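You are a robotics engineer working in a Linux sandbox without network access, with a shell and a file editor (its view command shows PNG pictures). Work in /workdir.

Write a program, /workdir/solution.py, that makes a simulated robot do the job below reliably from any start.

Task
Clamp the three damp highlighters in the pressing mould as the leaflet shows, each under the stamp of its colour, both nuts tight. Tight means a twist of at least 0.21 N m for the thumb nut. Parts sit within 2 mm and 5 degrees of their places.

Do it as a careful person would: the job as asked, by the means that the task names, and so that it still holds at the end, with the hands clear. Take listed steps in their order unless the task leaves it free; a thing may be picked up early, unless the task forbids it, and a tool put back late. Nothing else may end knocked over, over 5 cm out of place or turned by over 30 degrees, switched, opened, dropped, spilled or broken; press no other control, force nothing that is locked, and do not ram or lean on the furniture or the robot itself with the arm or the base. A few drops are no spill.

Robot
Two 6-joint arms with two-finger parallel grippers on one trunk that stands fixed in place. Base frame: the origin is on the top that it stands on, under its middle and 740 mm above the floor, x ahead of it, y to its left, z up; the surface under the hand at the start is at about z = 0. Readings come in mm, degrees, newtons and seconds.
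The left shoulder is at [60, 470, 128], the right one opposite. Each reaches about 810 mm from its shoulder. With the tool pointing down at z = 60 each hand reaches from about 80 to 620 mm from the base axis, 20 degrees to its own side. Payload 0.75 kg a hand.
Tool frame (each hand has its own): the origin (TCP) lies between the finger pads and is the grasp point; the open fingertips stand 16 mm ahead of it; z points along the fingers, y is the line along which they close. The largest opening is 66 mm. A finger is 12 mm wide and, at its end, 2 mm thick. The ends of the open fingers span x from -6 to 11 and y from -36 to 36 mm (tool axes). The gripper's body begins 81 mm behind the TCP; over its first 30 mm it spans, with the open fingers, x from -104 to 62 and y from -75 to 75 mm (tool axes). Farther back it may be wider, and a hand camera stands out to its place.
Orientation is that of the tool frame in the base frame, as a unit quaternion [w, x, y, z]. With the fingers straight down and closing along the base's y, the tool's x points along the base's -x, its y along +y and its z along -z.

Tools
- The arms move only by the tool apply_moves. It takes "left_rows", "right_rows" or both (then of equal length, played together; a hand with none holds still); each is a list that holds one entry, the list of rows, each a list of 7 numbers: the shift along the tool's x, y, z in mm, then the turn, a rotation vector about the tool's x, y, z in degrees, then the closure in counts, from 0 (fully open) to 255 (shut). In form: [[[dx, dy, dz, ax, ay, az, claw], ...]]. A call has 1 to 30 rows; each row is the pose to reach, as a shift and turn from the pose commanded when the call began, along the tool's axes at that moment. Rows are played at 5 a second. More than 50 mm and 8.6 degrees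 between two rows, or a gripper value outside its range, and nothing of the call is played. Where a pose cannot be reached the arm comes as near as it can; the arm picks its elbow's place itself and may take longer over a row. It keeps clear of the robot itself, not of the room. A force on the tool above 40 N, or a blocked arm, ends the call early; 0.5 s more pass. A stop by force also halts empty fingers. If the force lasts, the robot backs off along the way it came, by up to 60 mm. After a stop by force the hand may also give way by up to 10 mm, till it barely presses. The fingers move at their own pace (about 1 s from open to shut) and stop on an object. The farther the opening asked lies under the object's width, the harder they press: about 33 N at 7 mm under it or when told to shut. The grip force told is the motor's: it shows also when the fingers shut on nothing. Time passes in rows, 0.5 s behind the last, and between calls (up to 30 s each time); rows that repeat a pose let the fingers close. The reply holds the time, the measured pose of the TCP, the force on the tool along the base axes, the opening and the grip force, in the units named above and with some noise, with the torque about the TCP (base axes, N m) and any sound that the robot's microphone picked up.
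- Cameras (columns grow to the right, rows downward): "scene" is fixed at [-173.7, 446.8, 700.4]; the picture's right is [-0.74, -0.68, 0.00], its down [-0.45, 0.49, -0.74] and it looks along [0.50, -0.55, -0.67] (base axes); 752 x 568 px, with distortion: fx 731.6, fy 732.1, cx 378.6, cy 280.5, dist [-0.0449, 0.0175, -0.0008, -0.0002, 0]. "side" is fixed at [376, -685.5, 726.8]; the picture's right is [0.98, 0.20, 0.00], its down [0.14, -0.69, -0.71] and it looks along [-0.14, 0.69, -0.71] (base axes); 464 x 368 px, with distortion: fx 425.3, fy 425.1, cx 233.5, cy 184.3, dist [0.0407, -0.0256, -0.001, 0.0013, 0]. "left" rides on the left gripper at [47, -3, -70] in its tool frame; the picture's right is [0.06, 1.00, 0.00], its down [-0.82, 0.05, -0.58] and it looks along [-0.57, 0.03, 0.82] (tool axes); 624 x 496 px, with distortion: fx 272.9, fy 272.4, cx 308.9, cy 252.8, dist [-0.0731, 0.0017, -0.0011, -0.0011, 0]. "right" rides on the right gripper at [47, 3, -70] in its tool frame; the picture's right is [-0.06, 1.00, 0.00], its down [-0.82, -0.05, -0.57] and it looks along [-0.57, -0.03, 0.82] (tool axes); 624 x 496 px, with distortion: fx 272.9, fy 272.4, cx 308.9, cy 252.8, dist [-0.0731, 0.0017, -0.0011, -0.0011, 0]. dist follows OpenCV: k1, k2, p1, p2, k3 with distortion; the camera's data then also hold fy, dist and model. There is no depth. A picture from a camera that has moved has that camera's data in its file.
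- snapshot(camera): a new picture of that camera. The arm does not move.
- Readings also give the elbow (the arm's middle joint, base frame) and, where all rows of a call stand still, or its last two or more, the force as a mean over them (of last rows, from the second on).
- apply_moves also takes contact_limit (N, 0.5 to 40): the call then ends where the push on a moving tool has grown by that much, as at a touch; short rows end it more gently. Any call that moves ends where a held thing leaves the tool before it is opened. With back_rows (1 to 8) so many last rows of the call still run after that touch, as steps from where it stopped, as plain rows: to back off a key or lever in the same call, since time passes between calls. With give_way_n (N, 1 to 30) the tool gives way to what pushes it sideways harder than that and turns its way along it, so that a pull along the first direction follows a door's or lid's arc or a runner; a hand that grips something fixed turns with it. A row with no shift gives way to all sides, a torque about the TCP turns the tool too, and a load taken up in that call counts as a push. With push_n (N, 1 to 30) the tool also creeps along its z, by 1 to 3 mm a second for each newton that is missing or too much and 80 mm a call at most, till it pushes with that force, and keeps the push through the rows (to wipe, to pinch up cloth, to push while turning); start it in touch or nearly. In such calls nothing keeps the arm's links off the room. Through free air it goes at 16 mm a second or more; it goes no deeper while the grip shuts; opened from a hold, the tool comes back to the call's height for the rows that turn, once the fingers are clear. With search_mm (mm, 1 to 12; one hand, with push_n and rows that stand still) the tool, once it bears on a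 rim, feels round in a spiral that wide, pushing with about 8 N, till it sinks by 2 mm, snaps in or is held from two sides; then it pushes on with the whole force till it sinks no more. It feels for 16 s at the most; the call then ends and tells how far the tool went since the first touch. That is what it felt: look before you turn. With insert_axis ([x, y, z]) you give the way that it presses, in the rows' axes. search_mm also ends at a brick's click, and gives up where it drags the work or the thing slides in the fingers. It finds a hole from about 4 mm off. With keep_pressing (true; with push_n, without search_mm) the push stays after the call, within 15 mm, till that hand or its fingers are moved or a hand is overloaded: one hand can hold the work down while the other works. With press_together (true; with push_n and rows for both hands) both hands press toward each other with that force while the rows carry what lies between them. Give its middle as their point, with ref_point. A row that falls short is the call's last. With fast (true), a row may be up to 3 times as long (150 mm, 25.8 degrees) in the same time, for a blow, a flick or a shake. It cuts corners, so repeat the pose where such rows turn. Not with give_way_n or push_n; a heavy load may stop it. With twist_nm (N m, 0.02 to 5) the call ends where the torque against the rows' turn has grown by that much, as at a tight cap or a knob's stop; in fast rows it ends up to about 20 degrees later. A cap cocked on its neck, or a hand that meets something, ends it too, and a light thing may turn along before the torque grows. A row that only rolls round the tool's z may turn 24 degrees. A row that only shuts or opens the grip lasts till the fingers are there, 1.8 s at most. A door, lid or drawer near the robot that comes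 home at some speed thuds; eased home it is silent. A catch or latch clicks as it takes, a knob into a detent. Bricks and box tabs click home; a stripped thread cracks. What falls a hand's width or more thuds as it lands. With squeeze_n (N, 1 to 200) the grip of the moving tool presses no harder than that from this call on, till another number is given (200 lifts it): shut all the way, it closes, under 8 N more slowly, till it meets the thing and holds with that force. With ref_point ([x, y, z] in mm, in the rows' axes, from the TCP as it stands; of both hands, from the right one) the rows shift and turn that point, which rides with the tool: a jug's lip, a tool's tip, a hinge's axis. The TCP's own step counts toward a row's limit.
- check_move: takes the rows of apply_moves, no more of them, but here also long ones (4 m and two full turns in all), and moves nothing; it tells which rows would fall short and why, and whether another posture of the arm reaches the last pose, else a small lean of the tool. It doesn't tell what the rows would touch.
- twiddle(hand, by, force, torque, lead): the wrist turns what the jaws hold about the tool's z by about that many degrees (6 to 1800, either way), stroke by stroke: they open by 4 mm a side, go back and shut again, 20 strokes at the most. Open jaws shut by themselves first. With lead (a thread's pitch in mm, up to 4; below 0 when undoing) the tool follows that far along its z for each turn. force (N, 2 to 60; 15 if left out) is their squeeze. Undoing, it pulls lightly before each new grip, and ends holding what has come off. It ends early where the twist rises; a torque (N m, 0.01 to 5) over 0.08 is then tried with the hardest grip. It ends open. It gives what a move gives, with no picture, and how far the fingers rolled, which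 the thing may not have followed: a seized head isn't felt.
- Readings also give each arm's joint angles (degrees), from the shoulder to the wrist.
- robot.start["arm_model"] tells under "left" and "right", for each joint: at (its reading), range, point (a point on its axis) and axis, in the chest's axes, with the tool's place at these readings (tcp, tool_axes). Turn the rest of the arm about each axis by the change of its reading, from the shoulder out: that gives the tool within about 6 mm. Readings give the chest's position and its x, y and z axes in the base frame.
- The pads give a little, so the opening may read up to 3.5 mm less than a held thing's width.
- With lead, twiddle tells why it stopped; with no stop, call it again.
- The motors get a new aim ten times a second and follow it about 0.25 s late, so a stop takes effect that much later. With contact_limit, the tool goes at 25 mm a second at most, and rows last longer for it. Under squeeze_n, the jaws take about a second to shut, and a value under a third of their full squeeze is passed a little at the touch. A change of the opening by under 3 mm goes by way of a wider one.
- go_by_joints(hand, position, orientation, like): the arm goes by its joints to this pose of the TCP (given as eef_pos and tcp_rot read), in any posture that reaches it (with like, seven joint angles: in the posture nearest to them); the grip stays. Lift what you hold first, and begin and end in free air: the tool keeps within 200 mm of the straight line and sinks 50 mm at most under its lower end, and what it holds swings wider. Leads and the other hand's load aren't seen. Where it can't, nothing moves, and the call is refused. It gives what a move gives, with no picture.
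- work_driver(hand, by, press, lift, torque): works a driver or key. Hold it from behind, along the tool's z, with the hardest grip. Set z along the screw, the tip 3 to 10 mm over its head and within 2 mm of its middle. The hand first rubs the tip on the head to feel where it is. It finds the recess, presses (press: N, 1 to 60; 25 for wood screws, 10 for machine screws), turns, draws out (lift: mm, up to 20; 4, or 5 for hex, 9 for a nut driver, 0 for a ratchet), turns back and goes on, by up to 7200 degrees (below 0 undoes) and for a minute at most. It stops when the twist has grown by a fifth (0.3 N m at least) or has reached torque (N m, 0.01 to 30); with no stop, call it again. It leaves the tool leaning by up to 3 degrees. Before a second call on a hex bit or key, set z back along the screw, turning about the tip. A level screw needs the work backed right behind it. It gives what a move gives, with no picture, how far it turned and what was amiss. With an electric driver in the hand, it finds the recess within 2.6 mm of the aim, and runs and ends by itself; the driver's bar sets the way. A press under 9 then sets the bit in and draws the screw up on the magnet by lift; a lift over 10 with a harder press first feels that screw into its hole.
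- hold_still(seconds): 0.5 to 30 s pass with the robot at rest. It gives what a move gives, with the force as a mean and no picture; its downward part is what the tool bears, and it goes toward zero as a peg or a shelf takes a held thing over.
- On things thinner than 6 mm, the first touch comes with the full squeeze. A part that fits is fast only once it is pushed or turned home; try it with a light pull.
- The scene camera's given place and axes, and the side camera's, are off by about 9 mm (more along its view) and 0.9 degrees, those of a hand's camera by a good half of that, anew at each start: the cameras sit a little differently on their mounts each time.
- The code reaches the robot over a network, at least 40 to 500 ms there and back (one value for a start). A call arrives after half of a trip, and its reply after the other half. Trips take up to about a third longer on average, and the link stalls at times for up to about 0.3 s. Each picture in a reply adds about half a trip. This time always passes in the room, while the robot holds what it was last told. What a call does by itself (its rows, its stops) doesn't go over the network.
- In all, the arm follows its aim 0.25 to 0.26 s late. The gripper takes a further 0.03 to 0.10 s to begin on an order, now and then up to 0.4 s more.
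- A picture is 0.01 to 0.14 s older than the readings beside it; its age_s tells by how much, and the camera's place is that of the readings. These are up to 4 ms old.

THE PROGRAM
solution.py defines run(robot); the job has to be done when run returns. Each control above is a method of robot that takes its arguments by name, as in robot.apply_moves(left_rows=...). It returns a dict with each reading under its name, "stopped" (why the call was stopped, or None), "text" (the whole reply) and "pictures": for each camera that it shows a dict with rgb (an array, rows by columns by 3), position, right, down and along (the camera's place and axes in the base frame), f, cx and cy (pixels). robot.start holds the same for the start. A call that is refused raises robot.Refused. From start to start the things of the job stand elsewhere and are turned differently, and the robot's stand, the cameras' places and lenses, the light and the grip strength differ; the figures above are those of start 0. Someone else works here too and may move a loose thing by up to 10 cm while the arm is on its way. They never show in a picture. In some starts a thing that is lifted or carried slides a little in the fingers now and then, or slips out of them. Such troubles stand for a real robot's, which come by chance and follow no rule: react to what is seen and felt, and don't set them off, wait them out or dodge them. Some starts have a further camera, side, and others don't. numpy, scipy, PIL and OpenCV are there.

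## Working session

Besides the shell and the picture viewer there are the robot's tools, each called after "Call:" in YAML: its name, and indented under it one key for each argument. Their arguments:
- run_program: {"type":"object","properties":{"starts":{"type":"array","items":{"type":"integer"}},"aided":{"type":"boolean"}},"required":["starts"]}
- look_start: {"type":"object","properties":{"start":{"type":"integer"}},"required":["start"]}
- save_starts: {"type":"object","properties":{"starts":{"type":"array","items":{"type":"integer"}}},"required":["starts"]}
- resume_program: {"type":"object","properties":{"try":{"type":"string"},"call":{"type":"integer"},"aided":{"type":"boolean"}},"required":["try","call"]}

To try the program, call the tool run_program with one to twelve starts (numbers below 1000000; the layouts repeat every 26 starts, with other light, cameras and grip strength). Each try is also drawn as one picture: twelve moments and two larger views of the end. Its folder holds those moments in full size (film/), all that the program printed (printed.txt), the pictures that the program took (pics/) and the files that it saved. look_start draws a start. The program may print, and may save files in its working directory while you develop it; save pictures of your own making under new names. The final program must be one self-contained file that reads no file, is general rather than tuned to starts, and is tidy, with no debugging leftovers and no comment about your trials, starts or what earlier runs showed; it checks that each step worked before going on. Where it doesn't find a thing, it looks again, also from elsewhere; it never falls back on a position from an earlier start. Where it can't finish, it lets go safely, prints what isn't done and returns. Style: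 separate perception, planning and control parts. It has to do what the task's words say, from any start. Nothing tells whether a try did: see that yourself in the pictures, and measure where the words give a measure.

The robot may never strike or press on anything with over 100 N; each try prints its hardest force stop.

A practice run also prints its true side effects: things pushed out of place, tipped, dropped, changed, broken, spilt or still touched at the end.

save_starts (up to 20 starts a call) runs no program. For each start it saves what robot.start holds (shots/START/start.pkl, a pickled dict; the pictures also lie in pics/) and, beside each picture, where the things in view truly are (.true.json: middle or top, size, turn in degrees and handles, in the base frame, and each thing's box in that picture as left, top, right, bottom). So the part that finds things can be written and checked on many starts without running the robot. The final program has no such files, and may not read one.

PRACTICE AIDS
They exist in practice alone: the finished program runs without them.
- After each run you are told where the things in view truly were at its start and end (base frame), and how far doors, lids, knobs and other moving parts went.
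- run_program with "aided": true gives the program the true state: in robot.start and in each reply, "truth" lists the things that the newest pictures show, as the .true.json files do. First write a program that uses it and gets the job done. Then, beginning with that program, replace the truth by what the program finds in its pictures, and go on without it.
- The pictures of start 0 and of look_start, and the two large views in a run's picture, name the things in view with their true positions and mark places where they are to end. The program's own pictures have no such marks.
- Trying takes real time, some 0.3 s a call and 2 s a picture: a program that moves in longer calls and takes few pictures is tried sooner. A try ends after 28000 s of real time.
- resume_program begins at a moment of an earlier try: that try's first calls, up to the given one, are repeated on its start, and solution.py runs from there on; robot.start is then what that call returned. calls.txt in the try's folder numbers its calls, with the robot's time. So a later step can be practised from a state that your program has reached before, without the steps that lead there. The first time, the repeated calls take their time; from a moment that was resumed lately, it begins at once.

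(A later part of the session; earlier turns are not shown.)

```bash
cd /workdir; cat src/c_vision.py src/d_scene.py
```

```text
# --------------------------------------------------------------------------------------
# Perception: pictures, edges and fitting
# --------------------------------------------------------------------------------------


FINE = 4.5   # pixels; from farther off edges are sought by colour class, not by contrast


class Frame:
    """A pose that is estimated, with how far off it may be."""

    def __init__(self, frame, spread=(1, 1, 1, 1, 1, 1)):
        self.pose, self.spread = frame, np.array(spread, float)

    def adjust(self, change):
        if self.pose is not None:
            self.pose = nudged(self.pose, change)


class Thing(Frame):
    """Its pose is in the base frame, or in the tool frame of its holder."""

    def __init__(self, name, shape, frame=None, holder=None):
        super().__init__(frame)
        self.name, self.shape, self.holder = name, shape, holder

    def place(self, picture):
        return picture.tool() @ self.pose if self.holder else self.pose


class ArmError:
    """How the true tool pose differs from the one read: joint zeros, sag and the foot's place."""

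    def __init__(self, kinematics):
        self.kinematics = kinematics
        self.spread = np.array([2, 2.5, 2.5, 2.5, 2.5, 2.5, 0.5, 0.5, 1.5, 1.5, 1.5])
        self.values = np.zeros(11)

    def adjust(self, change):
        self.values = self.values + change

    def joint_map(self, joints):
        tool, points, _ = self.kinematics.chain(joints)
        levers = np.linalg.norm(tool[:2, 3] - points[1:3, :2], axis=1) / 400
        return np.c_[np.eye(6), np.eye(6)[:, 1:3] * (levers - 1)]

    def corrected(self, read, joints):
        """The true tool pose, and how it changes with this error's values."""
        mapping = self.joint_map(joints)
        true, jacobian = self.kinematics.jacobian(joints + mapping @ self.values[:8])
        tool = pose(self.values[8:]) @ true @ inverse(self.kinematics.forward(joints)) @ read
        return tool, np.c_[jacobian @ mapping, np.eye(6)[:, :3]]


class Eye:
    """A hand's camera with all that is estimated about it and about its arm."""

    def __init__(self, start, hand):
        shot = start["pictures"][hand]
        self.hand, self.kinematics = hand, Kinematics(start, hand)
        self.error = ArmError(self.kinematics)
        axes = np.array([shot["right"], shot["down"], shot["along"]], float).T
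        camera = pose(shot["position"], rotation(rotation_vector(axes)))
        self.mount = Frame(inverse(read_pose(start, hand)) @ camera, (5, 5, 5, 2, 2, 2))
        self.grey = self.commonest_grey(shot["rgb"])

    @staticmethod
    def commonest_grey(rgb):
        colours = rgb[:len(rgb) * 2 // 5:3, ::3].reshape(-1, 3).astype(float)
        plain = colours[(np.hypot(*hue(colours)) < 0.16) & (colours.max(1) > 20)]
        return np.median(plain if len(plain) else colours, axis=0)


def read_pose(reply, hand):
    return quaternion_pose(reply[hand + "_eef_pos"], reply[hand + "_tcp_rot"])


def read_joints(reply, hand, kinematics):
    return np.array(reply[hand + "_joint angles"], float)[kinematics.used]


class Picture:
    """A hand camera's picture with the readings that belong to it."""

    def __init__(self, eye, shot, reply):
        self.eye, self.rgb = eye, np.ascontiguousarray(shot["rgb"], np.uint8)
        self.focal = np.array([shot["f"], shot.get("fy", shot["f"])], float)
        self.centre = np.array([shot["cx"], shot["cy"]], float)
        self.distortion = np.array(shot.get("dist", np.zeros(5)), float)
        self.read = read_pose(reply, eye.hand)
        self.joints = read_joints(reply, eye.hand, eye.kinematics)
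        self.opening = reply[eye.hand + "_gripper_width"]
        self.slack = Frame(np.eye(4), (0.5, 0.5, 0.5, 0.12, 0.12, 0.12))
        self.fingers = [Thing("finger", finger_shape(side), pose((0, side * self.opening / 2, 0)),
                              eye.hand) for side in (-1, 1)]
        self.refresh()

    def refresh(self):
        """Takes over the newest estimates."""
        tool, self.arm_jacobian = self.eye.error.corrected(self.read, self.joints)
        self.true_tool = nudged(tool, difference(self.slack.pose, np.eye(4)))
        self.camera = self.true_tool @ self.eye.mount.pose

    def tool(self):
        return self.true_tool

    def project(self, points):
        """The pixels of points in the base frame, and which of them lie in the picture."""
        local = (points - self.camera[:3, 3]) @ self.camera[:3, :3]
        depth = np.maximum(local[..., 2], 1e-3)
        x, y = local[..., 0] / depth, local[..., 1] / depth
        square = np.minimum(x * x + y * y, 4.0)
        k1, k2, p1, p2, k3 = self.distortion
        gain = 1 + square * (k1 + square * (k2 + square * k3))
        pixels = np.stack([x * gain + 2 * p1 * x * y + p2 * (square + 2 * x * x),
                           y * gain + 2 * p2 * x * y + p1 * (square + 2 * y * y)], -1)
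        pixels = pixels * self.focal + self.centre
        limit = np.array(self.rgb.shape[1::-1]) - 4
        return pixels, (square < 3.2) & (pixels > 3).all(-1) & (pixels < limit).all(-1)

    def colours(self, pixels):
        """The colours at a 2D array of pixels, as multiples of the board's grey."""
        sampled = cv2.remap(self.rgb, np.float32(pixels), None, cv2.INTER_LINEAR,
                            borderMode=cv2.BORDER_REPLICATE)
        return sampled / np.float32(self.eye.grey)

    def behind_fingers(self, points, margin):
        """Which points lie within so many pixels of a finger's outline, or inside it."""
        def flat(local):
            return local[..., :2] / np.maximum(local[..., 2:], 1e-3) * self.focal

        seen, result = flat(transform(inverse(self.camera), points)), False
        for side in (-1, 1):
            corners = FINGER_HULL * (1, side, 1) + (0, side * self.opening / 2, 0)
            corners = flat(transform(inverse(self.eye.mount.pose), corners))
            hull = cv2.convexHull(np.float32(corners))[:, 0]
            normals = unit(np.roll(hull, -1, 0) - hull)[:, ::-1] * (1, -1)
            result = result | (seen @ normals.T < (hull * normals).sum(1) + margin).all(-1)
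        return result

    def hidden(self, points, others, margin):
        """Which points have a finger or one of the other things in front of them."""
        result = self.behind_fingers(points, 3.0)
        for other in others:
            to_local = inverse(other.place(self))
            eye, local = transform(to_local, self.camera[:3, 3]), transform(to_local, points)
            for area, low, high in other.shape.solids:
                below = np.flatnonzero((local[:, 2] < high - 1) & ~result)
                if len(below) and eye[2] > high:
                    start = np.maximum(local[below, 2:], low)
                    levels = start + (high - start) * np.linspace(0, 1, 2 + int(high - low) // 5)
                    share = (levels - local[below, 2:]) / (eye[2] - local[below, 2:])
                    passed = local[below, None] + share[..., None] * (eye - local[below, None])
                    result[below] = area.distance(passed).min(1) < margin
        return result


@dataclass
class Sighting:
    """A thing's edge points in one picture, and how far each lies from the edge that was seen."""
    picture: Picture
    thing: Thing
    points: np.ndarray
    gradients: np.ndarray
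    errors: np.ndarray
    telling: np.ndarray

    def jacobians(self):
        """How the errors change with each of the estimates."""
        def about(frame):
            return np.c_[self.gradients, np.cross(self.points - frame[:3, 3], self.gradients) * RAD]

        picture, tool = self.picture, self.picture.tool()
        tool_axes = np.kron(np.eye(2), tool[:3, :3])
        result = {picture.eye.mount: -about(picture.camera) @ tool_axes}
        if self.thing.holder:
            result[self.thing] = about(self.thing.place(picture)) @ tool_axes
        else:
            result[self.thing] = about(self.thing.pose)
            result[picture.slack] = -about(tool)
            result[picture.eye.error] = -about(tool) @ picture.arm_jacobian
        return result


def edge_offsets(picture, pixels, normals, material, reach):
    """How far along each normal the edge is seen; infinite where there is none."""
    coarse = reach > FINE
    step = max(0.4, reach / 25)
    offsets = step * np.arange(-int(reach / step) - 8, int(reach / step) + 9)
    line = pixels[:, None] + offsets[:, None] * normals[:, None]
    across = (normals[:, ::-1] * (0.8, -0.8))[:, None]
    colours = picture.colours(np.concatenate([line - across, line, line + across]))
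    colours = colours.reshape(3, len(pixels), -1, 3).mean(0)
    profile = material.likeness(colours) if coarse else colours @ np.array(material.contrast)
    blur = max(0.9 / step, 2.0)
    if material.profile == "line":
        strength = np.abs(ndimage.gaussian_filter1d(profile, blur, order=2)) * 2 / step ** 2
    else:
        strength = -ndimage.gaussian_filter1d(profile, blur, order=1) / step
    if material.profile == "any step":
        strength = np.abs(strength)
    before, middle, after = strength[:, :-2], strength[:, 1:-1], strength[:, 2:]
    peaks = (middle > before) & (middle >= after) & (np.abs(offsets[1:-1]) <= reach)
    peaks &= middle > (0.13 / (blur * step) if coarse else 0.025)
    best = (peaks * middle * np.exp(-(offsets[1:-1] / reach) ** 2)).argmax(1)
    rows = np.arange(len(best)), best
    bend = np.minimum(before[rows] - 2 * middle[rows] + after[rows], -1e-9)
    found = offsets[best + 1] + step * (before[rows] - after[rows]) / (2 * bend)
    return np.where(peaks[rows], found, np.inf)


def sight(picture, thing, others, reach):
    """Looks for a thing's edges within so many pixels of where its pose puts them."""
    place, eye = thing.place(picture), picture.camera[:3, 3]
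    edges = [edge for edge in thing.shape.edges
             if (edge.material.likeness if reach > FINE else edge.material.contrast)]
    points = transform(place, np.vstack([edge.points for edge in edges]))
    tangents = np.vstack([edge.tangents for edge in edges]) @ place[:3, :3].T
    outward = np.vstack([edge.outward for edge in edges]) @ place[:3, :3].T
    owner = np.repeat(np.arange(len(edges)), [len(edge.points) for edge in edges])
    sides = np.array([edge.side for edge in edges])[owner]
    facing = (unit(eye - points) * outward).sum(1)
    pixels, shown = picture.project(points)
    shown &= np.where(sides == "far", facing < 0, np.where(sides == "near", facing > 0, True))
    if thing not in picture.fingers:
        shown[shown] = ~picture.hidden(points[shown], others, 1.5)
    points, tangents, outward, owner, pixels = (
        array[shown] for array in (points, tangents, outward, owner, pixels))
    sideways = unit(np.cross(tangents, points - eye))
    sideways *= np.sign((sideways * outward).sum(1))[:, None]
    normals = unit(picture.project(points + 0.1 * tangents)[0] - pixels)[:, ::-1] * (1, -1)
    scale = ((picture.project(points + 0.1 * sideways)[0] - pixels) * normals).sum(1) / 0.1
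    normals *= np.sign(scale)[:, None]
    offsets = np.full(len(points), np.inf)
    for material in {edge.material for edge in edges}:
        chosen = np.array([edge.material is material for edge in edges])[owner]
        if chosen.any():
            offsets[chosen] = edge_offsets(picture, pixels[chosen], normals[chosen], material, reach)
    telling = np.array([edge.material.likeness is not None for edge in edges])[owner]
    return Sighting(picture, thing, points, sideways * np.abs(scale)[:, None], -offsets, telling)


class Estimate:
    """A Gaussian belief about some unknowns, which sightings improve."""

    def __init__(self, unknowns):
        self.unknowns = list(unknowns)
        self.covariance = np.diag(np.concatenate([item.spread for item in unknowns]) ** 2)

    def columns(self, passing=()):
        unknowns = self.unknowns + list(passing)
        ends = np.cumsum([len(item.spread) for item in unknowns])
        return {item: slice(end - len(item.spread), end) for item, end in zip(unknowns, ends)}

    def loosen(self, unknown, spread):
        span = self.columns()[unknown]
        self.covariance[span, span] += np.diag(np.square(spread))

    def fit(self, look, reaches, passing=()):
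        """Fits to look(reach) at shrinking reaches; passing unknowns are forgotten afterwards.

        Returns by how many standard deviations the result departs from the belief before."""
        columns, kept = self.columns(passing), len(self.covariance)
        prior = np.linalg.inv(block_diag(self.covariance, *[np.diag(item.spread ** 2)
                                                            for item in passing]))
        total, information = np.zeros(len(prior)), prior
        for reach in reaches:
            rows, errors = [np.zeros((0, len(prior)))], [np.zeros(0)]
            for sighting in look(reach):
                seen = np.isfinite(sighting.errors)
                rows.append(np.zeros((seen.sum(), len(prior))))
                errors.append(sighting.errors[seen])
                for item, jacobian in sighting.jacobians().items():
                    if item in columns:
                        rows[-1][:, columns[item]] = jacobian[seen]
            rows, errors, step = np.vstack(rows), np.concatenate(errors), np.zeros(len(prior))
            for scale in np.maximum(reach * np.array([0.8, 0.5, 0.3, 0.2, 0.15]), 0.45):
                weights = (1 + ((errors + rows @ step) / scale) ** 2 / 2) ** -2 / (1.5 * scale) ** 2
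                information = prior + rows.T @ (rows * weights[:, None])
                step = -np.linalg.solve(information, prior @ total + rows.T @ (weights * errors))
            total += step
            for item, span in columns.items():
                item.adjust(step[span])
        self.covariance = np.linalg.inv(information)[:kept, :kept]
        return float(np.sqrt(total @ prior @ total))


def support(sightings):
    """The share of the telling edge points that lie on a seen edge, and their number."""
    errors = np.concatenate([sighting.errors[sighting.telling] for sighting in sightings])
    return float((np.abs(errors) < 1.2).sum() / max(len(errors), 1)), len(errors)


class Plan:
    """What some pictures show of a window on the table, drawn as seen from above."""

    def __init__(self, pictures, window, ground, cell):
        xs, ys = np.arange(window[0], window[1], cell), np.arange(window[2], window[3], cell)
        self.grid = np.stack(np.meshgrid(xs, ys, indexing="ij"), -1)
        self.pictures, self.cell, self.floor = pictures, cell, ground(self.grid)
        self.level, self.views = None, []

    def layer(self, material, z):
        """How much each cell looks like the material at that height, from -0.4 to 0.6."""
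        if z != self.level:
            self.level, self.views = z, []
            points = np.dstack([self.grid, self.floor + z])
            for picture in self.pictures:
                pixels, shown = picture.project(points)
                shown[shown] = ~picture.behind_fingers(points[shown], 3.0)
                weights = unit(picture.camera[:3, 3] - points[shown])[:, 2] ** 3
                self.views.append((shown, weights, picture.colours(pixels)[shown]))
        total, weight = np.zeros(self.floor.shape), np.full(self.floor.shape, 0.01)
        for shown, weights, colours in self.views:
            total[shown] += weights * (material.likeness(colours) - 0.4)
            weight[shown] += weights
        return np.float32(total / weight)

    def candidates(self, shape, taken=False):
        """Level poses of a shape with their scores, best first; taken cells are left out."""
        keys = sorted({(patch.material, patch.z) for patch in shape.patches}, key=lambda k: k[1])
        layers = {key: self.layer(*key) for key in keys}
        span = int((np.hypot(shape.footprint.half_x, shape.footprint.half_y) + 36) / self.cell)
        steps = np.arange(-span, span + 1) * self.cell
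        offsets = np.stack(np.meshgrid(steps, steps, indexing="ij"), -1)
        best, best_yaw = np.full(self.floor.shape, -9.0), np.zeros(self.floor.shape)
        for yaw in shape.yaws:
            local, kernels = offsets @ rotation((0, 0, yaw))[:2, :2], dict.fromkeys(keys, 0.0)
            for patch in shape.patches:
                away = patch.area.distance(local)
                inside = (away > patch.band[0]) & (away <= patch.band[1])
                kernels[patch.material, patch.z] += inside * patch.weight / max(inside.sum(), 1)
            score = sum(cv2.filter2D(layers[key], -1, np.float32(kernels[key]),
                                     borderType=cv2.BORDER_CONSTANT) for key in keys)
            best_yaw[score > best] = yaw
            best = np.maximum(best, score)
        best[taken] = -9
        while best.max() > 0.15:
            index = np.unravel_index(best.argmax(), best.shape)
            yield best[index], level_pose(*self.grid[index], self.floor[index], best_yaw[index])
            best[np.linalg.norm(self.grid - self.grid[index], axis=-1) < 20] = -9

# --------------------------------------------------------------------------------------
# Perception: the scene
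# --------------------------------------------------------------------------------------

HANDS = ("left", "right")
WORKSPACE = (20, 640, -500, 400)
FIRM = 0.01


class Scene:
    """Where the things are, and how the arms and their cameras err."""

    def __init__(self, start):
        self.eyes = {hand: Eye(start, hand) for hand in HANDS}
        self.board = Thing("board", board_shape())
        self.mould = Thing("mould base", mould_shape())
        self.leaflet = Thing("leaflet", leaflet_shape())
        self.pans = {colour: Thing(colour + " pan", pan_shape(colour)) for colour in POCKETS}
        self.plate = Thing("guide plate", plate_shape())
        self.stamps = {colour: Thing(colour + " stamp", stamp_shape(colour)) for colour in POCKETS}
        self.bar = Thing("clamp bar", bar_shape())
        self.nuts = [Thing(name, nut_shape()) for name in ("first nut", "second nut")]
        self.parts = [*self.pans.values(), self.plate, *self.stamps.values(), self.bar, *self.nuts]
        self.fixtures = [Thing("post", post_shape(), np.eye(4))] + [
            Thing("arm's foot", foot_shape(), pose((*eye.kinematics.shoulder[:2], 0)))
            for eye in self.eyes.values()]
        self.log = []
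        self.board.spread = np.array([30, 30, FIRM, FIRM, FIRM, 5])
        self.mould.spread = np.array([10, 10, 0.3, 0.05, 0.05, 3])
        self.estimate = Estimate([self.board, self.mould] + [
            item for eye in self.eyes.values() for item in (eye.error, eye.mount)])

    def known(self, hand=None):
        """The things whose place is known, with what this hand holds."""
        return [thing for thing in [self.mould, self.leaflet] + self.parts
                if thing.pose is not None and thing.holder in (None, hand)]

    def ground(self, points):
        """The height of the table or board under points."""
        if self.board.pose is None:
            return np.zeros(points.shape[:-1])
        local = (points[..., :2] - self.board.pose[:2, 3]) @ self.board.pose[:2, :2]
        return BOARD_TOP * (self.board.shape.footprint.distance(local) < 0)

    def sightings(self, pictures, things, reach, fingers=False):
        result = []
        for picture in pictures:
            picture.refresh()
            for thing in things + (picture.fingers if fingers and picture.opening > 60 else []):
                others = [other for other in self.known(picture.eye.hand) if other is not thing]
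                result.append(sight(picture, thing, others, reach))
        return result

    def fit_landmarks(self, pictures, things, reaches, fingers=False):
        return self.estimate.fit(lambda reach: self.sightings(pictures, things, reach, fingers),
                                 reaches, [picture.slack for picture in pictures])

    def calibrate(self, pictures):
        """Finds board and mould in some overviews, and with them each arm's errors."""
        prior = self.estimate.covariance
        self.fit_landmarks(pictures, [], (40, 25, 15, 8, 4), fingers=True)
        found = next(Plan(pictures, WORKSPACE, self.ground, 8).candidates(self.board.shape), None)
        if not found:
            return False
        self.board.pose = found[1]
        self.fit_landmarks(pictures, [self.board], (40, 25, 14, 8, 4, 3))
        self.balance(pictures)
        window = self.window(self.board, 200)
        if not any(self.find(self.mould, Plan([picture], window, self.ground, 2.5))
                   for picture in pictures):
            return False
        self.mould.pose = level_pose(*self.mould.pose[:2, 3], BOARD_TOP, yaw_of(self.mould.pose))
        self.estimate.covariance = prior
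        self.fit_landmarks(pictures, [self.board, self.mould], (10, 6, 4, 3, 2), fingers=True)
        return support(self.sightings(pictures, [self.mould], 2))[0] > 0.7

    def balance(self, pictures):
        """Takes the board's colour in each camera as its grey."""
        grid = np.stack(np.meshgrid(np.arange(-270, 271, 10), np.arange(-130, 131, 10), [BOARD_TOP]), -1)
        points = transform(self.board.pose, grid[:, :, 0])
        for eye in self.eyes.values():
            own, colours = [picture for picture in pictures if picture.eye is eye], []
            for picture in own:
                pixels, shown = picture.project(points)
                colours.append(picture.colours(pixels)[shown & ~picture.behind_fingers(points, 3.0)])
            eye.grey = eye.grey * np.median(np.vstack(colours), axis=0)

    def register(self, picture):
        self.fit_landmarks([picture], [self.board, self.mould], (8, 4, 2.5, 2))

    @staticmethod
    def window(thing, radius):
        x, y = thing.pose[:2, 3]
        return x - radius, x + radius, y - radius, y + radius

    def refine(self, thing, pictures, spread, error):
        """Fits one thing that is at most about so far off; returns the support for the result."""
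        pixels = max(error * picture.focal[0] / distance(picture.camera, thing.place(picture))
                     for picture in pictures)
        reaches = [reach for reach in (pixels, 0.7 * pixels, 0.4 * pixels) if reach > FINE]
        thing.spread = np.array(spread, float)
        Estimate([thing]).fit(lambda reach: self.sightings(pictures, [thing], reach),
                              reaches + [5, 4, 2.5, 2])
        share, count = support(self.sightings(pictures, [thing], 2))
        return share * min(count / 25, 1)

    def on_edge(self, thing):
        """Whether it lies across the board's edge, where it may be tipped."""
        outline = thing.shape.footprint.outline(5.0)[0]
        points = transform(inverse(self.board.pose) @ thing.pose, np.c_[outline, 0 * outline[:, 0]])
        away = self.board.shape.footprint.distance(points)
        return away.min() < 1 and away.max() > -1

    def is_tipped(self, thing):
        return self.on_edge(thing) and tilt_of(thing.pose) > 5

    def relocate(self, thing, pictures, spread=None):
        """Fits a thing that is roughly known to close pictures."""
        if spread is None and self.on_edge(thing):
            spread = (5, 5, 4, 10, 10, 4)
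        elif spread is None:
            spread, position = (5, 5, 0.6, 0.5, 0.5, 4), thing.pose[:3, 3]
            floor = self.ground(position)
            if abs(position[2] - floor) < 4:
                position = (*position[:2], floor)
            else:
                spread = (5, 5, 4, 0.5, 0.5, 4)
            thing.pose = level_pose(*position, yaw_of(thing.pose))
        return self.refine(thing, pictures, spread, 5)

    def relocate_held(self, thing, picture):
        return self.refine(thing, [picture], (2, 0.5, 1.0, 1.5, 3, 1.5), 5)

    def taken(self, thing, points):
        """Where a thing cannot lie because another one does, or the robot stands there."""
        result = np.zeros(points.shape[:-1], bool)
        for other in self.known() + self.fixtures:
            if other is not thing:
                local = (points - other.pose[:2, 3]) @ other.pose[:2, :2]
                result |= other.shape.solids[0][0].distance(local) < 5
        return result

    def find(self, thing, plan):
        """Searches a plan for a thing; where it is not found, its place becomes unknown."""
        thing.pose, best = None, (0.0, None)
        found = plan.candidates(thing.shape, self.taken(thing, plan.grid))
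        for score, frame in itertools.islice(found, 6):
            if best[0] > score + 0.9:
                break
            thing.pose = frame
            top = transform(frame, [(0, 0, thing.shape.height / 2)])
            pictures = [picture for picture in plan.pictures if picture.project(top)[1][0]]
            share = self.refine(thing, pictures or plan.pictures, (8, 8, 5, 6, 6, 5), 9)
            self.log.append((thing.name, score, share, thing.pose))
            if share > 0.6 and score + share > max(best[0], 1.1):
                best = score + share, thing.pose
        thing.pose = best[1]
        return thing.pose is not None
```

```bash
cd /workdir; cat src/e_plan.py src/f_control.py src/g_job.py
```

```text
# --------------------------------------------------------------------------------------
# Planning
# --------------------------------------------------------------------------------------

DOWN = np.diag([-1.0, 1.0, -1.0])


class Setback(Exception):
    """A step did not work; the part is looked for and tried again."""


class Failure(Exception):
    """The job cannot be finished."""


@dataclass(frozen=True)
class Handling:
    """How a kind of part is held."""
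    width: float          # between the pads
    opening: float        # on the way down
    tip_height: float     # of the fingertips over the part's underside
    squeeze: float
    turns: tuple          # of the tool about the part's axis
    leans: tuple          # of the tool about its closing line
    pad_x: float = 3.0    # where the part's axis lies across the pads


ANY_TURN = tuple(range(0, 360, 15))
PAN_GRIP = Handling(44, 58, 3.2, 14, ANY_TURN, (0, -8, 8))
PLATE_GRIP = Handling(56, 66, 2.5, 30, (0, 180), (0, -7, 7, -14, 14, -21, 21))
STAMP_GRIP = Handling(20, 40, 14, 25, ANY_TURN, (0, -8, 8, -16, 16))
BAR_GRIP = Handling(26, 44, 2.5, 30, (0, 180), (0, -7, 7, -14, 14, -21, 21))
NUT_GRIP = Handling(30, 46, 3.5, 25, ANY_TURN, (0,), 0.0)


@dataclass
class Step:
    """One part and its seat in the mould's frame; it first meets the mould entry above it."""
    part: Thing
    handling: Handling
    seat: np.ndarray
    entry: float


def assembly_steps(scene):
    powder = POCKET_FLOOR + 8
    steps = [Step(scene.pans[colour], PAN_GRIP, pose((x, 0, POCKET_FLOOR)),
                  MOULD_TOP - POCKET_FLOOR) for colour, x in POCKETS.items()]
    steps += [Step(scene.plate, PLATE_GRIP, pose((0, 0, MOULD_TOP)), STUD_TOP - MOULD_TOP)]
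    steps += [Step(scene.stamps[colour], STAMP_GRIP, pose((x, 0, powder)), MOULD_TOP + 12 - powder)
              for colour, x in POCKETS.items()]
    steps += [Step(scene.bar, BAR_GRIP, pose((0, 0, powder + 32)), STUD_TOP - powder - 32)]
    return steps + [Step(nut, NUT_GRIP, pose((x, 0, STUD_TOP)), 0)
                    for nut, x in zip(scene.nuts, STUDS)]


def tool_pose(x, y, z, yaw=0.0, lean=0.0):
    """The fingers point down; at yaw 0 the camera is on the robot's side and looks ahead."""
    return pose((x, y, z), rotation((0, 0, yaw)) @ rotation((0, lean, 0)) @ DOWN)


def grip_of(handling, lean):
    """The tool's pose in the frame of the part that it holds."""
    return tool_pose(0, 0, handling.tip_height, 0, lean) @ pose((-handling.pad_x, 0, -FINGERTIP[2]))


def gripper_points(opening):
    def slab(xs, ys, z, count):
        grid = np.meshgrid(np.linspace(*xs, count[0]), np.linspace(*ys, count[1]), [z])
        return np.stack(grid, -1).reshape(-1, 3)

    finger = np.vstack([slab((-1 - 0.33 * back, 9.5 + 0.26 * back),
                             (opening / 2, opening / 2 + 2 + 0.45 * back), 16 - back, (4, 2))
                        for back in (0, 7, 15, 25, 37, 50, 65, 80)])
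    return np.vstack([finger, finger * (1, -1, 1), slab((-28, 28), (-75, 75), -81, (4, 9)),
                      slab((-104, -45), (-22, 22), -81, (4, 3)),
                      slab((36, 68), (-22, 22), -55, (3, 3)),
                      slab((-104, 62), (-25, 25), -130, (6, 2)),
                      slab((-45, 45), (-45, 45), -200, (3, 3))])


class Planner:
    """Chooses hands, grips, free spots and ways that keep clear of what is known."""

    def __init__(self, scene):
        self.scene = scene

    def clearance(self, points, ignored=None):
        """The least distance from the things, for each set of points."""
        result = np.full(len(points), 60.0)
        for thing in self.scene.known() + self.scene.fixtures:
            if thing is not ignored:
                local = transform(inverse(thing.pose), points)
                for area, _, high in thing.shape.solids:
                    low = local[..., 2] < high + 60
                    away = np.full(low.shape, 60.0)
                    away[low] = np.hypot(np.maximum(area.distance(local[low]), 0),
                                         np.maximum(local[low][:, 2] - high, 0))
                    result = np.minimum(result, away.min(1))
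        return result

    def bearing(self, hand, position):
        x, y = position[:2] - self.scene.eyes[hand].kinematics.shoulder[:2]
        return np.arctan2(y, x) / RAD

    def twist(self, hand, tool):
        """About how far the wrist is rolled from its middle."""
        heading = np.arctan2(tool[1, 1], tool[0, 1]) / RAD - 90
        return wrap(heading - self.bearing(hand, tool[:3, 3]))

    def spare_reach(self, hand, tool):
        return self.scene.eyes[hand].kinematics.spare_reach(tool)

    def within_reach(self, hand, tool):
        """The pose, drawn toward the shoulder if the arm is too short for it."""
        inward = -rotation((0, 0, self.bearing(hand, tool[:3, 3])))[:, 0]
        while self.spare_reach(hand, tool) < 14 and tool[2, 3] < 400:
            tool = shifted(tool, *3 * inward)
        return tool

    def best_turn(self, hand, frame, grip, step, opening, rise):
        """The cheapest of the part's equal poses at a frame, for this hand and grip."""
        frames = [frame @ pose(turn=(0, 0, turn)) for turn in step.handling.turns]
        tools = [frame @ grip for frame in frames]
        reach = np.array([self.spare_reach(hand, shifted(tool, z=rise)) for tool in tools])
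        twist = np.abs([self.twist(hand, tool) for tool in tools])
        if reach.max() < 12:
            return np.inf, None
        points = gripper_points(opening)
        room = self.clearance(np.array([transform(tool, points) for tool in tools]), step.part)
        costs = (np.maximum(16 - room, 0) ** 2 / 10 + np.maximum(40 - reach, 0) ** 2 / 100
                 + (twist / 90) ** 2 + 100 * (room < 1))
        costs[(reach < 12) | (twist > 162)] = np.inf
        return costs.min(), frames[costs.argmin()]

    def transfer(self, step, source, goal, rise, hands=HANDS):
        """The cheapest way to take the part between two frames: cost, hand, grip, part's frame."""
        options = [(np.inf, None, None, None)]
        for hand, lean in itertools.product(hands, step.handling.leans):
            grip = grip_of(step.handling, lean)
            taking, frame = self.best_turn(hand, source, grip, step, step.handling.opening, 35)
            if np.isfinite(taking):
                leaving = self.best_turn(hand, goal, grip, step, step.handling.width + 8, rise)[0]
                options.append((taking + leaving + 0.45 * abs(lean), hand, grip, frame))
        return min(options, key=lambda option: option[0])

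    def free_spots(self, part, count=6):
        """Level places on the board with room round the part, nearest to the mould first."""
        board, mould = self.scene.board, self.scene.mould
        outline = part.shape.footprint.outline(8.0)[0]
        outline = np.vstack([np.c_[outline * scale, np.zeros(len(outline))] for scale in (1, 0.5)])
        spots = [level_pose(*transform(board.pose, (x, y, 0))[:2], BOARD_TOP, yaw_of(mould.pose))
                 for x in range(-240, 241, 20) for y in range(-110, 111, 10)]
        points = np.array([transform(spot, outline) for spot in spots])
        inside = board.shape.footprint.distance(transform(inverse(board.pose), points)).max(1)
        room = self.clearance(points, part)
        costs = [distance(spot, mould.pose) + 0.5 * spot[0, 3] - 3 * min(free, 30)
                 for spot, free in zip(spots, room)]
        chosen = []
        for index in np.argsort(costs):
            if room[index] > 8 and inside[index] < -4 and len(chosen) < count:
                if all(distance(spots[index], other) > 35 for other in chosen):
                    chosen.append(spots[index])
        return chosen

    def between(self, hand, start, goal, shares):
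        """Poses on the straight way between two; the wrist rolls the way that it can."""
        twists = np.array([self.twist(hand, tool) for tool in (start, goal)])
        first, last = (rotation((0, 0, -twist - self.bearing(hand, tool[:3, 3]))) @ tool[:3, :3]
                       for twist, tool in zip(twists, (start, goal)))
        tipping, result = rotation_vector(last @ first.T), []
        for share in shares:
            position = start[:3, 3] + share * (goal[:3, 3] - start[:3, 3])
            yaw = self.bearing(hand, position) + twists @ (1 - share, share)
            result.append(pose(position, rotation((0, 0, yaw)) @ rotation(share * tipping) @ first))
        return result

    def route(self, hand, start, goal, opening, held=None):
        """The corners of the lowest clear way; a carried part stays near the table."""
        body = gripper_points(opening)
        if held:
            outline = held.shape.footprint.outline(7.0)[0]
            outline = np.vstack([outline, outline * (1, 0.4)])
            body = np.vstack([body, transform(held.pose, np.c_[outline, np.zeros(len(outline))])])
        mould = self.scene.mould.pose
        detours = [[]]
        if held and mould is not None:
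            along = [transform(inverse(mould), tool[:3, 3])[0] for tool in (start, goal)]
            for side in (-75, 75):
                spots = [transform(mould, (x, side, 0)) for x in along]
                detours += [spots[1:], spots]
        margin = 13 if held else 22
        for height in max(start[2, 3], goal[2, 3]) + np.array([0, 8, 16, 28, 42, 60, 80, 110, 150]):
            for detour in detours:
                shares = np.linspace(0, 1, len(detour) + 2)
                corners = self.between(hand, start, goal, shares)
                for corner, spot in zip(corners[1:], detour):
                    corner[:2, 3] = spot[:2]
                for corner in corners:
                    corner[2, 3] = height
                corners = [start] + [self.within_reach(hand, tool) for tool in corners] + [goal]
                if self.is_clear(hand, corners, body, margin):
                    return corners
        raise Setback("there is no clear way for the " + hand + " hand")

    def is_clear(self, hand, corners, body, margin):
        tools = []
        for start, goal in zip(corners, corners[1:]):
            length = distance(start, goal) + 1.5 * abs(self.twist(hand, goal) - self.twist(hand, start))
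            tools += self.between(hand, start, goal, np.linspace(0, 1, 2 + int(length / 14)))
        points = np.array([transform(tool, body) for tool in tools])
        swept = [np.linalg.norm(points[..., :2] - points[end, :, :2], axis=-1).max(1)
                 for end in (0, -1)]
        room = np.minimum(self.clearance(points), (points[..., 2] - self.scene.ground(points)).min(1))
        return bool((np.maximum(room, 0) >= np.minimum(margin, 0.6 * np.minimum(*swept)) - 0.5).all())

# --------------------------------------------------------------------------------------
# Control
# --------------------------------------------------------------------------------------

FULL_OPENING = 66.0
JOINT_PLAY = np.array([0.12, 1.15, 0.38, 0.15, 0.3, 0.15])   # half the width of each joint's friction


class Link:
    """The robot and its newest readings."""

    def __init__(self, robot):
        self.robot, self.reply = robot, robot.start

    def call(self, name, **arguments):
        self.reply = getattr(self.robot, name)(**arguments)
        return self.reply


class Arm:
    """Brings a hand to true poses, leading each joint by as much as its friction holds it back."""

    def __init__(self, link, eye, planner):
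        self.link, self.eye, self.planner = link, eye, planner
        self.hand, self.kinematics = eye.hand, eye.kinematics
        self.command = self.joints()
        self.side = np.zeros(6)    # where each joint stands within its play, from -1 to 1
        self.bias = np.zeros(6)    # command less reading in the middle of the play
        self.claw, self.held, self.last_picture = 0.0, None, None

    def opening(self):
        return self.link.reply[self.hand + "_gripper_width"]

    def joints(self):
        reply = self.link.reply
        return self.kinematics.solve(read_pose(reply, self.hand),
                                     read_joints(reply, self.hand, self.kinematics))

    def tool_at(self, joints):
        """The true pose at these readings; the last picture corrects it nearby."""
        read = self.kinematics.forward(joints)
        tool, picture = self.eye.error.corrected(read, joints)[0], self.last_picture
        if picture is None:
            return tool
        apart = difference(read, picture.read) / (120, 120, 120, 40, 40, 40)
        return nudged(tool, difference(picture.slack.pose, np.eye(4)) * np.exp(-apart @ apart))

    def tool(self):
        return self.tool_at(self.joints())

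    def joints_for(self, goal, joints):
        """The readings, near the given ones, at which the tool truly has this pose."""
        for _ in range(2):
            read = self.kinematics.forward(joints)
            joints = self.kinematics.solve(read @ inverse(self.tool_at(joints)) @ goal, joints)
        return joints

    def picture(self):
        shot = self.link.robot.snapshot(camera=self.hand)["pictures"][self.hand]
        self.last_picture = Picture(self.eye, shot, self.link.reply)
        return self.last_picture

    def send(self, commands, **options):
        """Plays joint commands as rows; returns whether all of them were played."""
        steps = []
        for goal in commands:
            start = steps[-1] if steps else self.command
            change = difference(self.kinematics.forward(goal), self.kinematics.forward(start))
            count = 1 + int(max(np.linalg.norm(change[:3]) / 45, np.linalg.norm(change[3:]) / 8.3))
            steps += list(np.linspace(start, goal, count + 1)[1:])
        for first in range(0, len(steps), 30):
            to_tool = inverse(self.kinematics.forward(self.command))
            moves = [to_tool @ self.kinematics.forward(step) for step in steps[first:first + 30]]
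            rows = [[*map(float, move[:3, 3]), *map(float, rotation_vector(move[:3, :3])), self.claw]
                    for move in moves]
            reply = self.link.call("apply_moves", **{self.hand + "_rows": [rows]}, **options)
            self.command = steps[first + len(rows) - 1]
            if reply["stopped"] or "short" in reply["text"]:
                self.forget_command()
                return False
        return True

    def forget_command(self):
        """After a call that ended early, the command is taken to be where the arm stands."""
        self.command, self.side = self.joints(), np.zeros(6)
        self.bias = np.zeros(6)

    def follow(self, goals, free=True):
        """Goes through true poses, one a row. In free air it learns how far the joints trail."""
        joints = start = self.joints()
        commands, side, run = [], self.side, np.zeros(6)
        for goal in goals:
            change = self.joints_for(goal, joints) - joints
            joints = joints + change
            run = np.where(change * run < 0, 0, run) + change
            side = np.where(np.abs(run) > 0.3 * JOINT_PLAY, np.sign(run), side)
            commands.append(joints + self.bias + side * JOINT_PLAY)
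        if not self.send(commands + commands[-1:]):
            return False
        self.side = side
        if free:
            self.bias += 0.8 * (joints - self.joints())
        return True

    def move(self, corners, pace=22.0, free=True):
        """Goes straight from corner to corner, at up to pace mm a row."""
        goals, start = [], self.tool()
        for corner in corners:
            roll = abs(self.planner.twist(self.hand, corner) - self.planner.twist(self.hand, start))
            tip = np.linalg.norm(corner[:3, 2] - start[:3, 2]) / RAD
            rows = max(distance(start, corner) / pace, roll / 7, tip / 4)
            if rows > 0.05 or corner is corners[-1]:
                shares = np.linspace(0, 1, int(1.15 * rows) + 2)[1:]
                shares -= np.sin(2 * np.pi * shares) / 16
                goals += self.planner.between(self.hand, start, corner, shares)
                start = corner
        return self.follow(goals, free)

    def settle(self, goal, tolerance=0.6, tries=4):
        """Corrects until the fingertips are at the goal."""
        for _ in range(tries):
            error = difference(goal @ pose(FINGERTIP), self.tool() @ pose(FINGERTIP))
            if np.linalg.norm(error * (1, 1, 0.6, 0.7, 0.7, 1.2)) < tolerance * 1.3:
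                return True
            self.follow([goal])
        return False

    def travel(self, goal):
        """Goes to a pose by a clear way."""
        route = self.planner.route(self.hand, self.tool(), goal, self.opening(), self.held)
        if not self.move(route[1:], 20.0 if self.held else 32.0) or distance(self.tool(), goal) > 25:
            raise Setback("the " + self.hand + " hand was stopped on its way")

    def set_opening(self, opening, squeeze=None):
        self.claw = float(np.clip(255 * (1 - opening / FULL_OPENING), 0, 255))
        self.send([self.command] * 2, **({"squeeze_n": squeeze} if squeeze else {}))

# --------------------------------------------------------------------------------------
# The job
# --------------------------------------------------------------------------------------

OVERVIEWS = {"right": [(340, -260, 250, 0), (300, -110, 170, 80), (170, -250, 250, 0)],
             "left": [(330, 170, 250, 0), (300, 130, 170, -80), (170, 170, 250, 0)]}
PARKED = {"right": (220, -330, 200, 20), "left": (220, 330, 200, -20)}


class Job:
    def __init__(self, robot):
        self.link, self.scene = Link(robot), Scene(robot.start)
        self.planner = Planner(self.scene)
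        self.arms = {hand: Arm(self.link, self.scene.eyes[hand], self.planner) for hand in HANDS}
        self.steps = assembly_steps(self.scene)

    def park(self, hand):
        arm, goal = self.arms[hand], tool_pose(*PARKED[hand])
        if distance(arm.tool(), goal) > 30:
            arm.travel(goal)

    def use(self, hand):
        for other in HANDS:
            if other != hand:
                self.park(other)
        return self.arms[hand]

    def look(self, arm):
        picture = arm.picture()
        self.scene.register(picture)
        return picture

    def survey(self):
        scene, start = self.scene, self.link.reply
        pictures = [Picture(scene.eyes[hand], start["pictures"][hand], start) for hand in HANDS]
        for hand in ("left", "right"):
            arm = self.arms[hand]
            for view in OVERVIEWS[hand]:
                arm.move([tool_pose(*view)], 32.0)
                pictures.append(arm.picture())
            arm.move([tool_pose(*PARKED[hand])], 32.0)
        if not scene.calibrate(pictures):
            raise Failure("the mould was not found")
        coarse = Plan(pictures, WORKSPACE, scene.ground, 4)
        for thing in (scene.leaflet, scene.plate, scene.bar):
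            scene.find(thing, coarse)
        fine = Plan(pictures, WORKSPACE, scene.ground, 2)
        for thing in [*scene.pans.values(), *scene.stamps.values(), *scene.nuts]:
            scene.find(thing, fine)

    def choose(self, step):
        """The hand, grip and part's frame for taking the part, and where it is to go next."""
        seat = self.scene.mould.pose @ step.seat
        direct = self.planner.transfer(step, step.part.pose, seat, step.entry + 15)
        if direct[0] < 30 and not self.scene.is_tipped(step.part):
            return *direct[1:], None
        options = [] if self.scene.is_tipped(step.part) else [(direct[0], *direct[1:], None)]
        for spot in self.planner.free_spots(step.part):
            first = self.planner.transfer(step, step.part.pose, spot, 15)
            second = self.planner.transfer(step, spot, seat, step.entry + 15)
            options.append((first[0] + second[0] + 10, *first[1:], spot))
        best = min(options, key=lambda option: option[0], default=(np.inf,))
        if not np.isfinite(best[0]):
            raise Failure("the " + step.part.name + " is out of reach")
        return best[1:]

    def pick(self, step):
        scene, part, handling = self.scene, step.part, step.handling
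        hand, grip, frame, spot = self.choose(step)
        arm = self.use(hand)
        arm.set_opening(handling.opening, 200)
        above = part.shape.height - handling.tip_height
        arm.travel(self.planner.within_reach(hand, shifted(frame @ grip, z=above + 65)))
        pictures = [self.look(arm)]
        if not scene.find(part, Plan(pictures, scene.window(part, 130), scene.ground,
                                     2 if len(part.shape.yaws) == 1 else 4)):
            raise Setback("the " + part.name + " is not where it was")
        for gap in (14, None):
            frame = self.planner.best_turn(hand, part.pose, grip, step, handling.opening, 35)[1]
            if gap:
                arm.travel(shifted(frame @ grip, *(above + gap) * frame[:3, 2]))
                pictures.append(self.look(arm))
                if scene.relocate(part, pictures) < 0.6:
                    raise Setback("the " + part.name + " has moved")
        goal = frame @ grip
        arm.move([shifted(goal, *(above + 4) * frame[:3, 2])], 8)
        arm.settle(shifted(goal, *(above + 4) * frame[:3, 2]), 0.9, 2)
        arm.move([goal], 6)
        arm.settle(goal, 0.7, 2)
        arm.set_opening(0, handling.squeeze)
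        if abs(arm.opening() + 1 - handling.width) > 4:
            arm.set_opening(handling.opening, 200)
            raise Setback("the " + part.name + " was missed")
        part.pose, part.holder, arm.held = inverse(arm.tool()) @ frame, hand, part
        arm.move([shifted(goal, z=14)], 8)
        scene.relocate_held(part, self.look(arm))
        return arm, spot

    def put(self, arm, step, target, entry):
        """Lowers the held part into a frame that target() gives, and lets go of it."""
        scene, part, handling = self.scene, step.part, step.handling
        frame = self.planner.best_turn(arm.hand, target(), inverse(part.pose), step,
                                       handling.width + 8, entry + 8)[1]
        turn = inverse(target()) @ frame

        def tool(height):
            return shifted(target() @ turn @ inverse(part.pose), z=height)

        arm.travel(tool(entry + 14))
        scene.relocate_held(part, self.look(arm))
        arm.move([tool(entry + 4)], 6)
        scene.relocate_held(part, self.look(arm))
        arm.follow([tool(entry + 2)])
        arm.settle(tool(entry + 2), 0.5, 5)
        arm.move([tool(-5)], 3, free=False)
        self.sunk = difference(arm.tool() @ part.pose, target() @ turn)
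        if step.handling is NUT_GRIP and entry == 0:
            self.link.call("twiddle", hand=arm.hand, by=1800, lead=1.25, torque=0.3)
            self.link.call("twiddle", hand=arm.hand, by=1800, lead=1.25, torque=0.3)
            self.link.call("twiddle", hand=arm.hand, by=1800, lead=1.25, torque=0.3)
            arm.forget_command()
        part.pose, part.holder, arm.held = arm.tool() @ part.pose, None, None
        arm.set_opening(handling.width + 8, 200)
        arm.move([shifted(arm.tool(), z=part.shape.height + 35)], 10)
        scene.relocate(part, [self.look(arm)], (3, 3, 2, 3, 3, 2))

    def install(self, step):
        while True:
            arm, spot = self.pick(step)
            if spot is None:
                return self.put(arm, step, lambda: self.scene.mould.pose @ step.seat, step.entry)
            self.put(arm, step, lambda: spot, 0.1)

    def work(self):
        self.survey()
        for step in self.steps:
            self.install(step)
        for hand in HANDS:
            self.park(hand)


def run(robot):
    Job(robot).work()
```

```bash
cd /workdir; cat dev/hooks.py dev/lib.py; awk -F'[][ ]' '$2>=64 && $2<=87' runs/008_start2/trace.txt | cut -c1-260; ls runs/008_start2 runs/008_start2/pics | head -60; ls runs
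```

```text
# ---- development hooks (not part of the final program) ----
import pickle as _pk, time as _tm, traceback as _tb
np.set_printoptions(suppress=True,precision=1,linewidth=220)
cv2.setNumThreads(1)
_D={'truth':{},'job':None,'n':0,'out':[], 'save':True}
def say(*a):
    j=_D['job']; line=f"[{_D['n']} {j.link.reply['time_s'] if j else 0:.0f}s] "+' '.join(f'{x:.2f}' if isinstance(x,(float,np.floating)) else str(x) for x in a)
    _D['out'].append(line)
    if _D.get('echo'): print(line)
class _Spy:
    def __init__(s,robot): s.r=robot; s.start=robot.start; s.Refused=robot.Refused; s.log=[]
    def __getattr__(s,name):
        def f(**kw):
            _D['n']+=1
            try: r=getattr(s.r,name)(**kw)
            except s.r.Refused as e:
                s.log.append((name,kw,('refused',str(e)))); say('REFUSED',name,e); raise
            c={k:v for k,v in r.items() if k!='pictures'}
            c['pictures']={k:{**p,'rgb':cv2.imencode('.png',p['rgb'])[1]} for k,p in r.get('pictures',{}).items()} if _D['save'] else {}
            s.log.append((name,kw,c))
            if r.get('truth'): _D['truth']=r['truth']
            extra=(r['text'].split('time_s')[0]+' '.join(r['text'].split('chest axes')[-1].split('\n')[1:])).strip() if name!='snapshot' else ''
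            if r.get('stopped') or (extra and extra not in _D.setdefault('seen',set())) or name not in('apply_moves','snapshot'):
                say('reply',name,r.get('stopped'),'|',extra[:400]); _D.setdefault('seen',set()).add(extra)
            return r
        return f
def _wrap(cls,name,after):
    if not hasattr(cls,name): return
    old=getattr(cls,name)
    def new(self,*a,**k):
        r=old(self,*a,**k); after(self,r,*a,**k); return r
    setattr(cls,name,new)
def _p(P): return 'None' if P is None else f"{P[:3,3]} yaw {yaw_of(P):.1f} tilt {P[:2,2]/RAD}"
def _true(t):
    nm=t.name.replace('first ','').replace('second ','')
    L=[x for x in _D['truth'] if nm in x['name'] and 'centre' in x]
    if not L or t.pose is None: return ''
    P=_D['job'].arms[t.holder].tool()@t.pose if t.holder else t.pose
    c=transform(P,(0,0,t.shape.height/2)); x=min(L,key=lambda x:np.linalg.norm(np.array(x['centre'])-c))
    return f"| est-true {c-x['centre']} ttilt {x.get('tilt')} tz {x.get('foot_top_z')}"
def _shot(t,pic,tag):
    if _D.get('draw'): _D['draw'](t,pic,tag)
def _held(t): return pose(turn=DOWN)@t.pose
_wrap(Scene,'find',lambda s,r,t,plan,*a,**k:(say('find',t.name,_p(t.pose),_true(t)),_shot(t,plan.pictures[-1],'find')))
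_wrap(Scene,'relocate',lambda s,r,t,pics,*a,**k:(say(' reloc',t.name,r,_p(t.pose),'in mould',(inverse(s.mould.pose)@t.pose)[:3,3],_true(t)),_shot(t,pics[-1],'reloc')))
_wrap(Scene,'relocate_held',lambda s,r,t,pic,*a,**k:(say(' held',t.name,r,_p(_held(t)),'w',pic.opening,_true(t)),_shot(t,pic,'held')))
_wrap(Scene,'calibrate',lambda s,r,*a:say('calib',r,_p(s.mould.pose)))
_wrap(Job,'choose',lambda s,r,step,*a,**k:say('choose',step.part.name,r[0],'lean',round(tilt_of(r[1]@pose(turn=DOWN))),'spot',None if r[3] is None else r[3][:2,3]))
_wrap(Job,'put',lambda s,r,*a,**k:say(' sunk',getattr(s,'sunk',None)))
_wrap(Arm,'follow',lambda s,r,goals,*a,**k:_D.get('moves') and say('   move',s.hand,len(goals),goals[-1][:3,3],'err',difference(s.tool(),goals[-1]),'F',s.link.reply[s.hand+'_contact_force']))
_oi=Job.__init__
def _ni(self,robot): _oi(self,robot); _D['job']=self
Job.__init__=_ni
_run=run
def run(robot):
    spy=_Spy(robot); t0=_tm.process_time(); _D['moves']=True
    try: _run(spy)
    except Exception: say(_tb.format_exc()); print(_tb.format_exc()[-400:])
    finally:
        say('cpu',_tm.process_time()-t0)
        if _D['save']:
            open('trace.txt','w').write('\n'.join(_D['out'])+'\n'); _pk.dump((robot.start,spy.log),open('log.pkl','wb'))
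import glob,pickle,time,sys,json,os
for _f in sorted(glob.glob('/workdir/src/*.py')): exec(compile(open(_f).read(),_f,'exec'))
from PIL import Image
np.set_printoptions(suppress=True,precision=2,linewidth=220)
def overlay(pic,things,others=(),sc=1.0,reach=3,gamma=True):
    im=np.clip(pic.rgb/pic.eye.grey*95,0,255).astype(np.uint8)
    im=cv2.resize(im,None,fx=sc,fy=sc,interpolation=cv2.INTER_CUBIC)
    for t in things:
        if t.pose is None: continue
        s=sight(pic,t,[o for o in others if o is not t and o.pose is not None],reach)
        for u,e in zip(pic.project(s.points)[0],s.errors):
            cv2.circle(im,tuple(np.round(((u+.5)*sc-.5)*16).astype(int)),14,(0,255,0) if abs(e)<1.2 else (255,255,0) if np.isfinite(e) else (255,0,0),-1,cv2.LINE_AA,4)
    return im
def sheet(ims,cols,name='t1'):
    h=max(i.shape[0] for i in ims); w=max(i.shape[1] for i in ims)
    W=np.zeros((h*((len(ims)+cols-1)//cols),w*cols,3),np.uint8)
    for j,i in enumerate(ims): W[j//cols*h:j//cols*h+i.shape[0],j%cols*w:j%cols*w+i.shape[1]]=i
    Image.fromarray(W).save(f'/workdir/pics/{name}.png')
SURV=(1,2,6,13,15,21,23,24)
def survey(S):
    d=pickle.load(open(f'/workdir/runs/007_start{S}/survey.pkl','rb')); st=d['start']
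    eyes={h:Eye(st,h) for h in('left','right')}
    pics=[Picture(eyes[h],st['pictures'][h],st) for h in('right','left')]+[Picture(eyes[l['hand']],l['pic'],l['read']) for l in d['log']]
    return st,eyes,pics
[64 119s]  reloc bronze pan 1.00 [348.5 117.2  15.9] yaw 0.0 tilt [ 0.1 -0.1] in mould [-178.2    5.     7.8] | est-true [-1.5 -0.8  0.9] ttilt 0 tz [15.0, 23.0]
[65 121s]    move left 2 [350.6 115.   43.9] err [ 1.7  0.3  1.5 -0.1 -0.1 -0.2] F [1.3, 0.3, 2.1]
[66 122s]    move left 1 [350.6 115.   43.9] err [-1.3  0.4 -0.7  0.2  0.  -0.3] F [1.3, -0.5, 0.3]
[67 123s]    move left 1 [350.6 115.   43.9] err [-0.  -0.4 -0.2 -0.3 -0.   0.1] F [-1.4, 2.8, -0.3]
[68 124s]    move left 2 [350.6 115.1  35.1] err [ 1.2  1.2  0.5  0.3 -0.   0. ] F [-0.1, -0.1, 2.3]
[69 126s]    move left 1 [350.6 115.1  35.1] err [-1.2 -0.4  0.1  0.1  0.2  0. ] F [0.8, 0.9, 0.6]
[70 127s]    move left 1 [350.6 115.1  35.1] err [-0.2 -0.6 -1.2 -0.  -0.1 -0.1] F [0.7, -1.2, 0.7]
[72 130s]    move left 3 [350.6 115.1  49.1] err [-0.4  0.4  1.4 -0.2  0.2 -0.1] F [-0.4, -0.3, -2.9]
[73 130s]  held bronze pan 1.00 [ -3.2  -0.  -17.4] yaw -0.0 tilt [0.2 0.1] w 42.70 | est-true [-2.  -0.3  1.2] ttilt 0 tz [32.0, 40.0]
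[74 133s]    move left 7 [250.5  97.2  39.5] err [ 0.4 -0.2  0.4 -0.1 -0.5  0. ] F [1.2, -0.1, 1.3]
[75 133s]  held bronze pan 1.00 [ -3.2  -0.  -17.3] yaw -0.0 tilt [0.4 0.2] w 42.70 | est-true [-1.6  0.2  0.3] ttilt 1 tz [22.0, 30.0]
[76 135s]    move left 2 [250.4  97.2  29.4] err [-0.2 -0.6  2.2 -0.  -0.1 -0.1] F [-0.8, -0.6, 8.9]
[77 135s]  held bronze pan 1.00 [ -3.4   0.1 -16.9] yaw -0.0 tilt [ 1. -1.] w 42.80 | est-true [-1.3  0.4  0.1] ttilt 1 tz [14.0, 23.0]
[78 137s]    move left 1 [250.6  97.4  27.1] err [ 0.1 -0.7  5.3 -0.2 -0.   0.4] F [-3.0, 3.4, 20.5]
[79 138s]    move left 1 [250.6  97.4  27.1] err [ 0.  -0.6  5.5 -0.7 -0.2  0.5] F [-5.0, 4.5, 25.2]
[80 139s]    move left 1 [250.6  97.4  27.1] err [ 0.1 -0.7  5.5 -0.5 -0.1  0.5] F [-10.0, 14.6, 24.1]
[81 140s]    move left 1 [250.6  97.4  27.1] err [ 0.2 -0.7  5.5 -0.5 -0.1  0.5] F [-12.5, 17.2, 28.0]
[82 140s] reply apply_moves stopped in row 2 (left hand): the force on the tool passed its limit at 43 N (the readings are from after the stop); the commanded pose is now the measured one | stops so far: 1, the hardest at 43 N stopped in row 2 (left hand): the
[82 141s]    move left 1 [250.6  97.4  27.1] err [ 0.1 -0.9  5.5 -0.5 -0.1  0.5] F [0.5, -1.1, 2.4]
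[83 141s] reply apply_moves None | stops so far: 1, the hardest at 43 N
[83 143s]    move left 1 [250.6  97.4  27.1] err [ 0.1 -0.8  5.3 -0.3 -0.3  0.4] F [-3.0, 3.5, 16.6]
[84 143s] reply apply_moves stopped in row 6 (left hand): the force on the tool passed its limit at 42 N (the readings are from after the stop); the commanded pose is now the measured one | stops so far: 2, the hardest at 43 N stopped in row 6 (left hand): the
[84 145s]    move left 5 [250.6  97.4  20. ] err [ 0.1 -0.9 12.5 -0.5 -0.4  0.4] F [0.8, -1.8, 2.7]
[85 145s] reply apply_moves None | stops so far: 2, the hardest at 43 N
[86 148s]    move left 5 [249.8  95.8  76. ] err [ 0.2  0.8 -2.   0.3  0.2 -0.2] F [0.4, -0.5, -3.6]
[87 148s]  reloc bronze pan 1.00 [249.2  99.3  12.8] yaw -59.5 tilt [-8.1 -8.5] in mould [-159.9  -94.4    4.6] | est-true [-1.3 -0.3  0.7] ttilt 12 tz [6.0, 27.0]
[87 148s]  sunk [ 0.2 -1.   7.5 -0.5 -0.4  0.4]
[87 148s] choose bronze pan right lean 0 spot None
runs/008_start2:
calls.txt
film.png
log.pkl
printed.txt
solution.py
trace.txt
003_start0
004_start0
005_start0
005_start3
006_start3
007_start1
007_start13
007_start15
007_start2
007_start21
007_start23
007_start24
007_start6
008_start0
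008_start2ls: cannot access 'runs/008_start2/pics': No such file or directory
```

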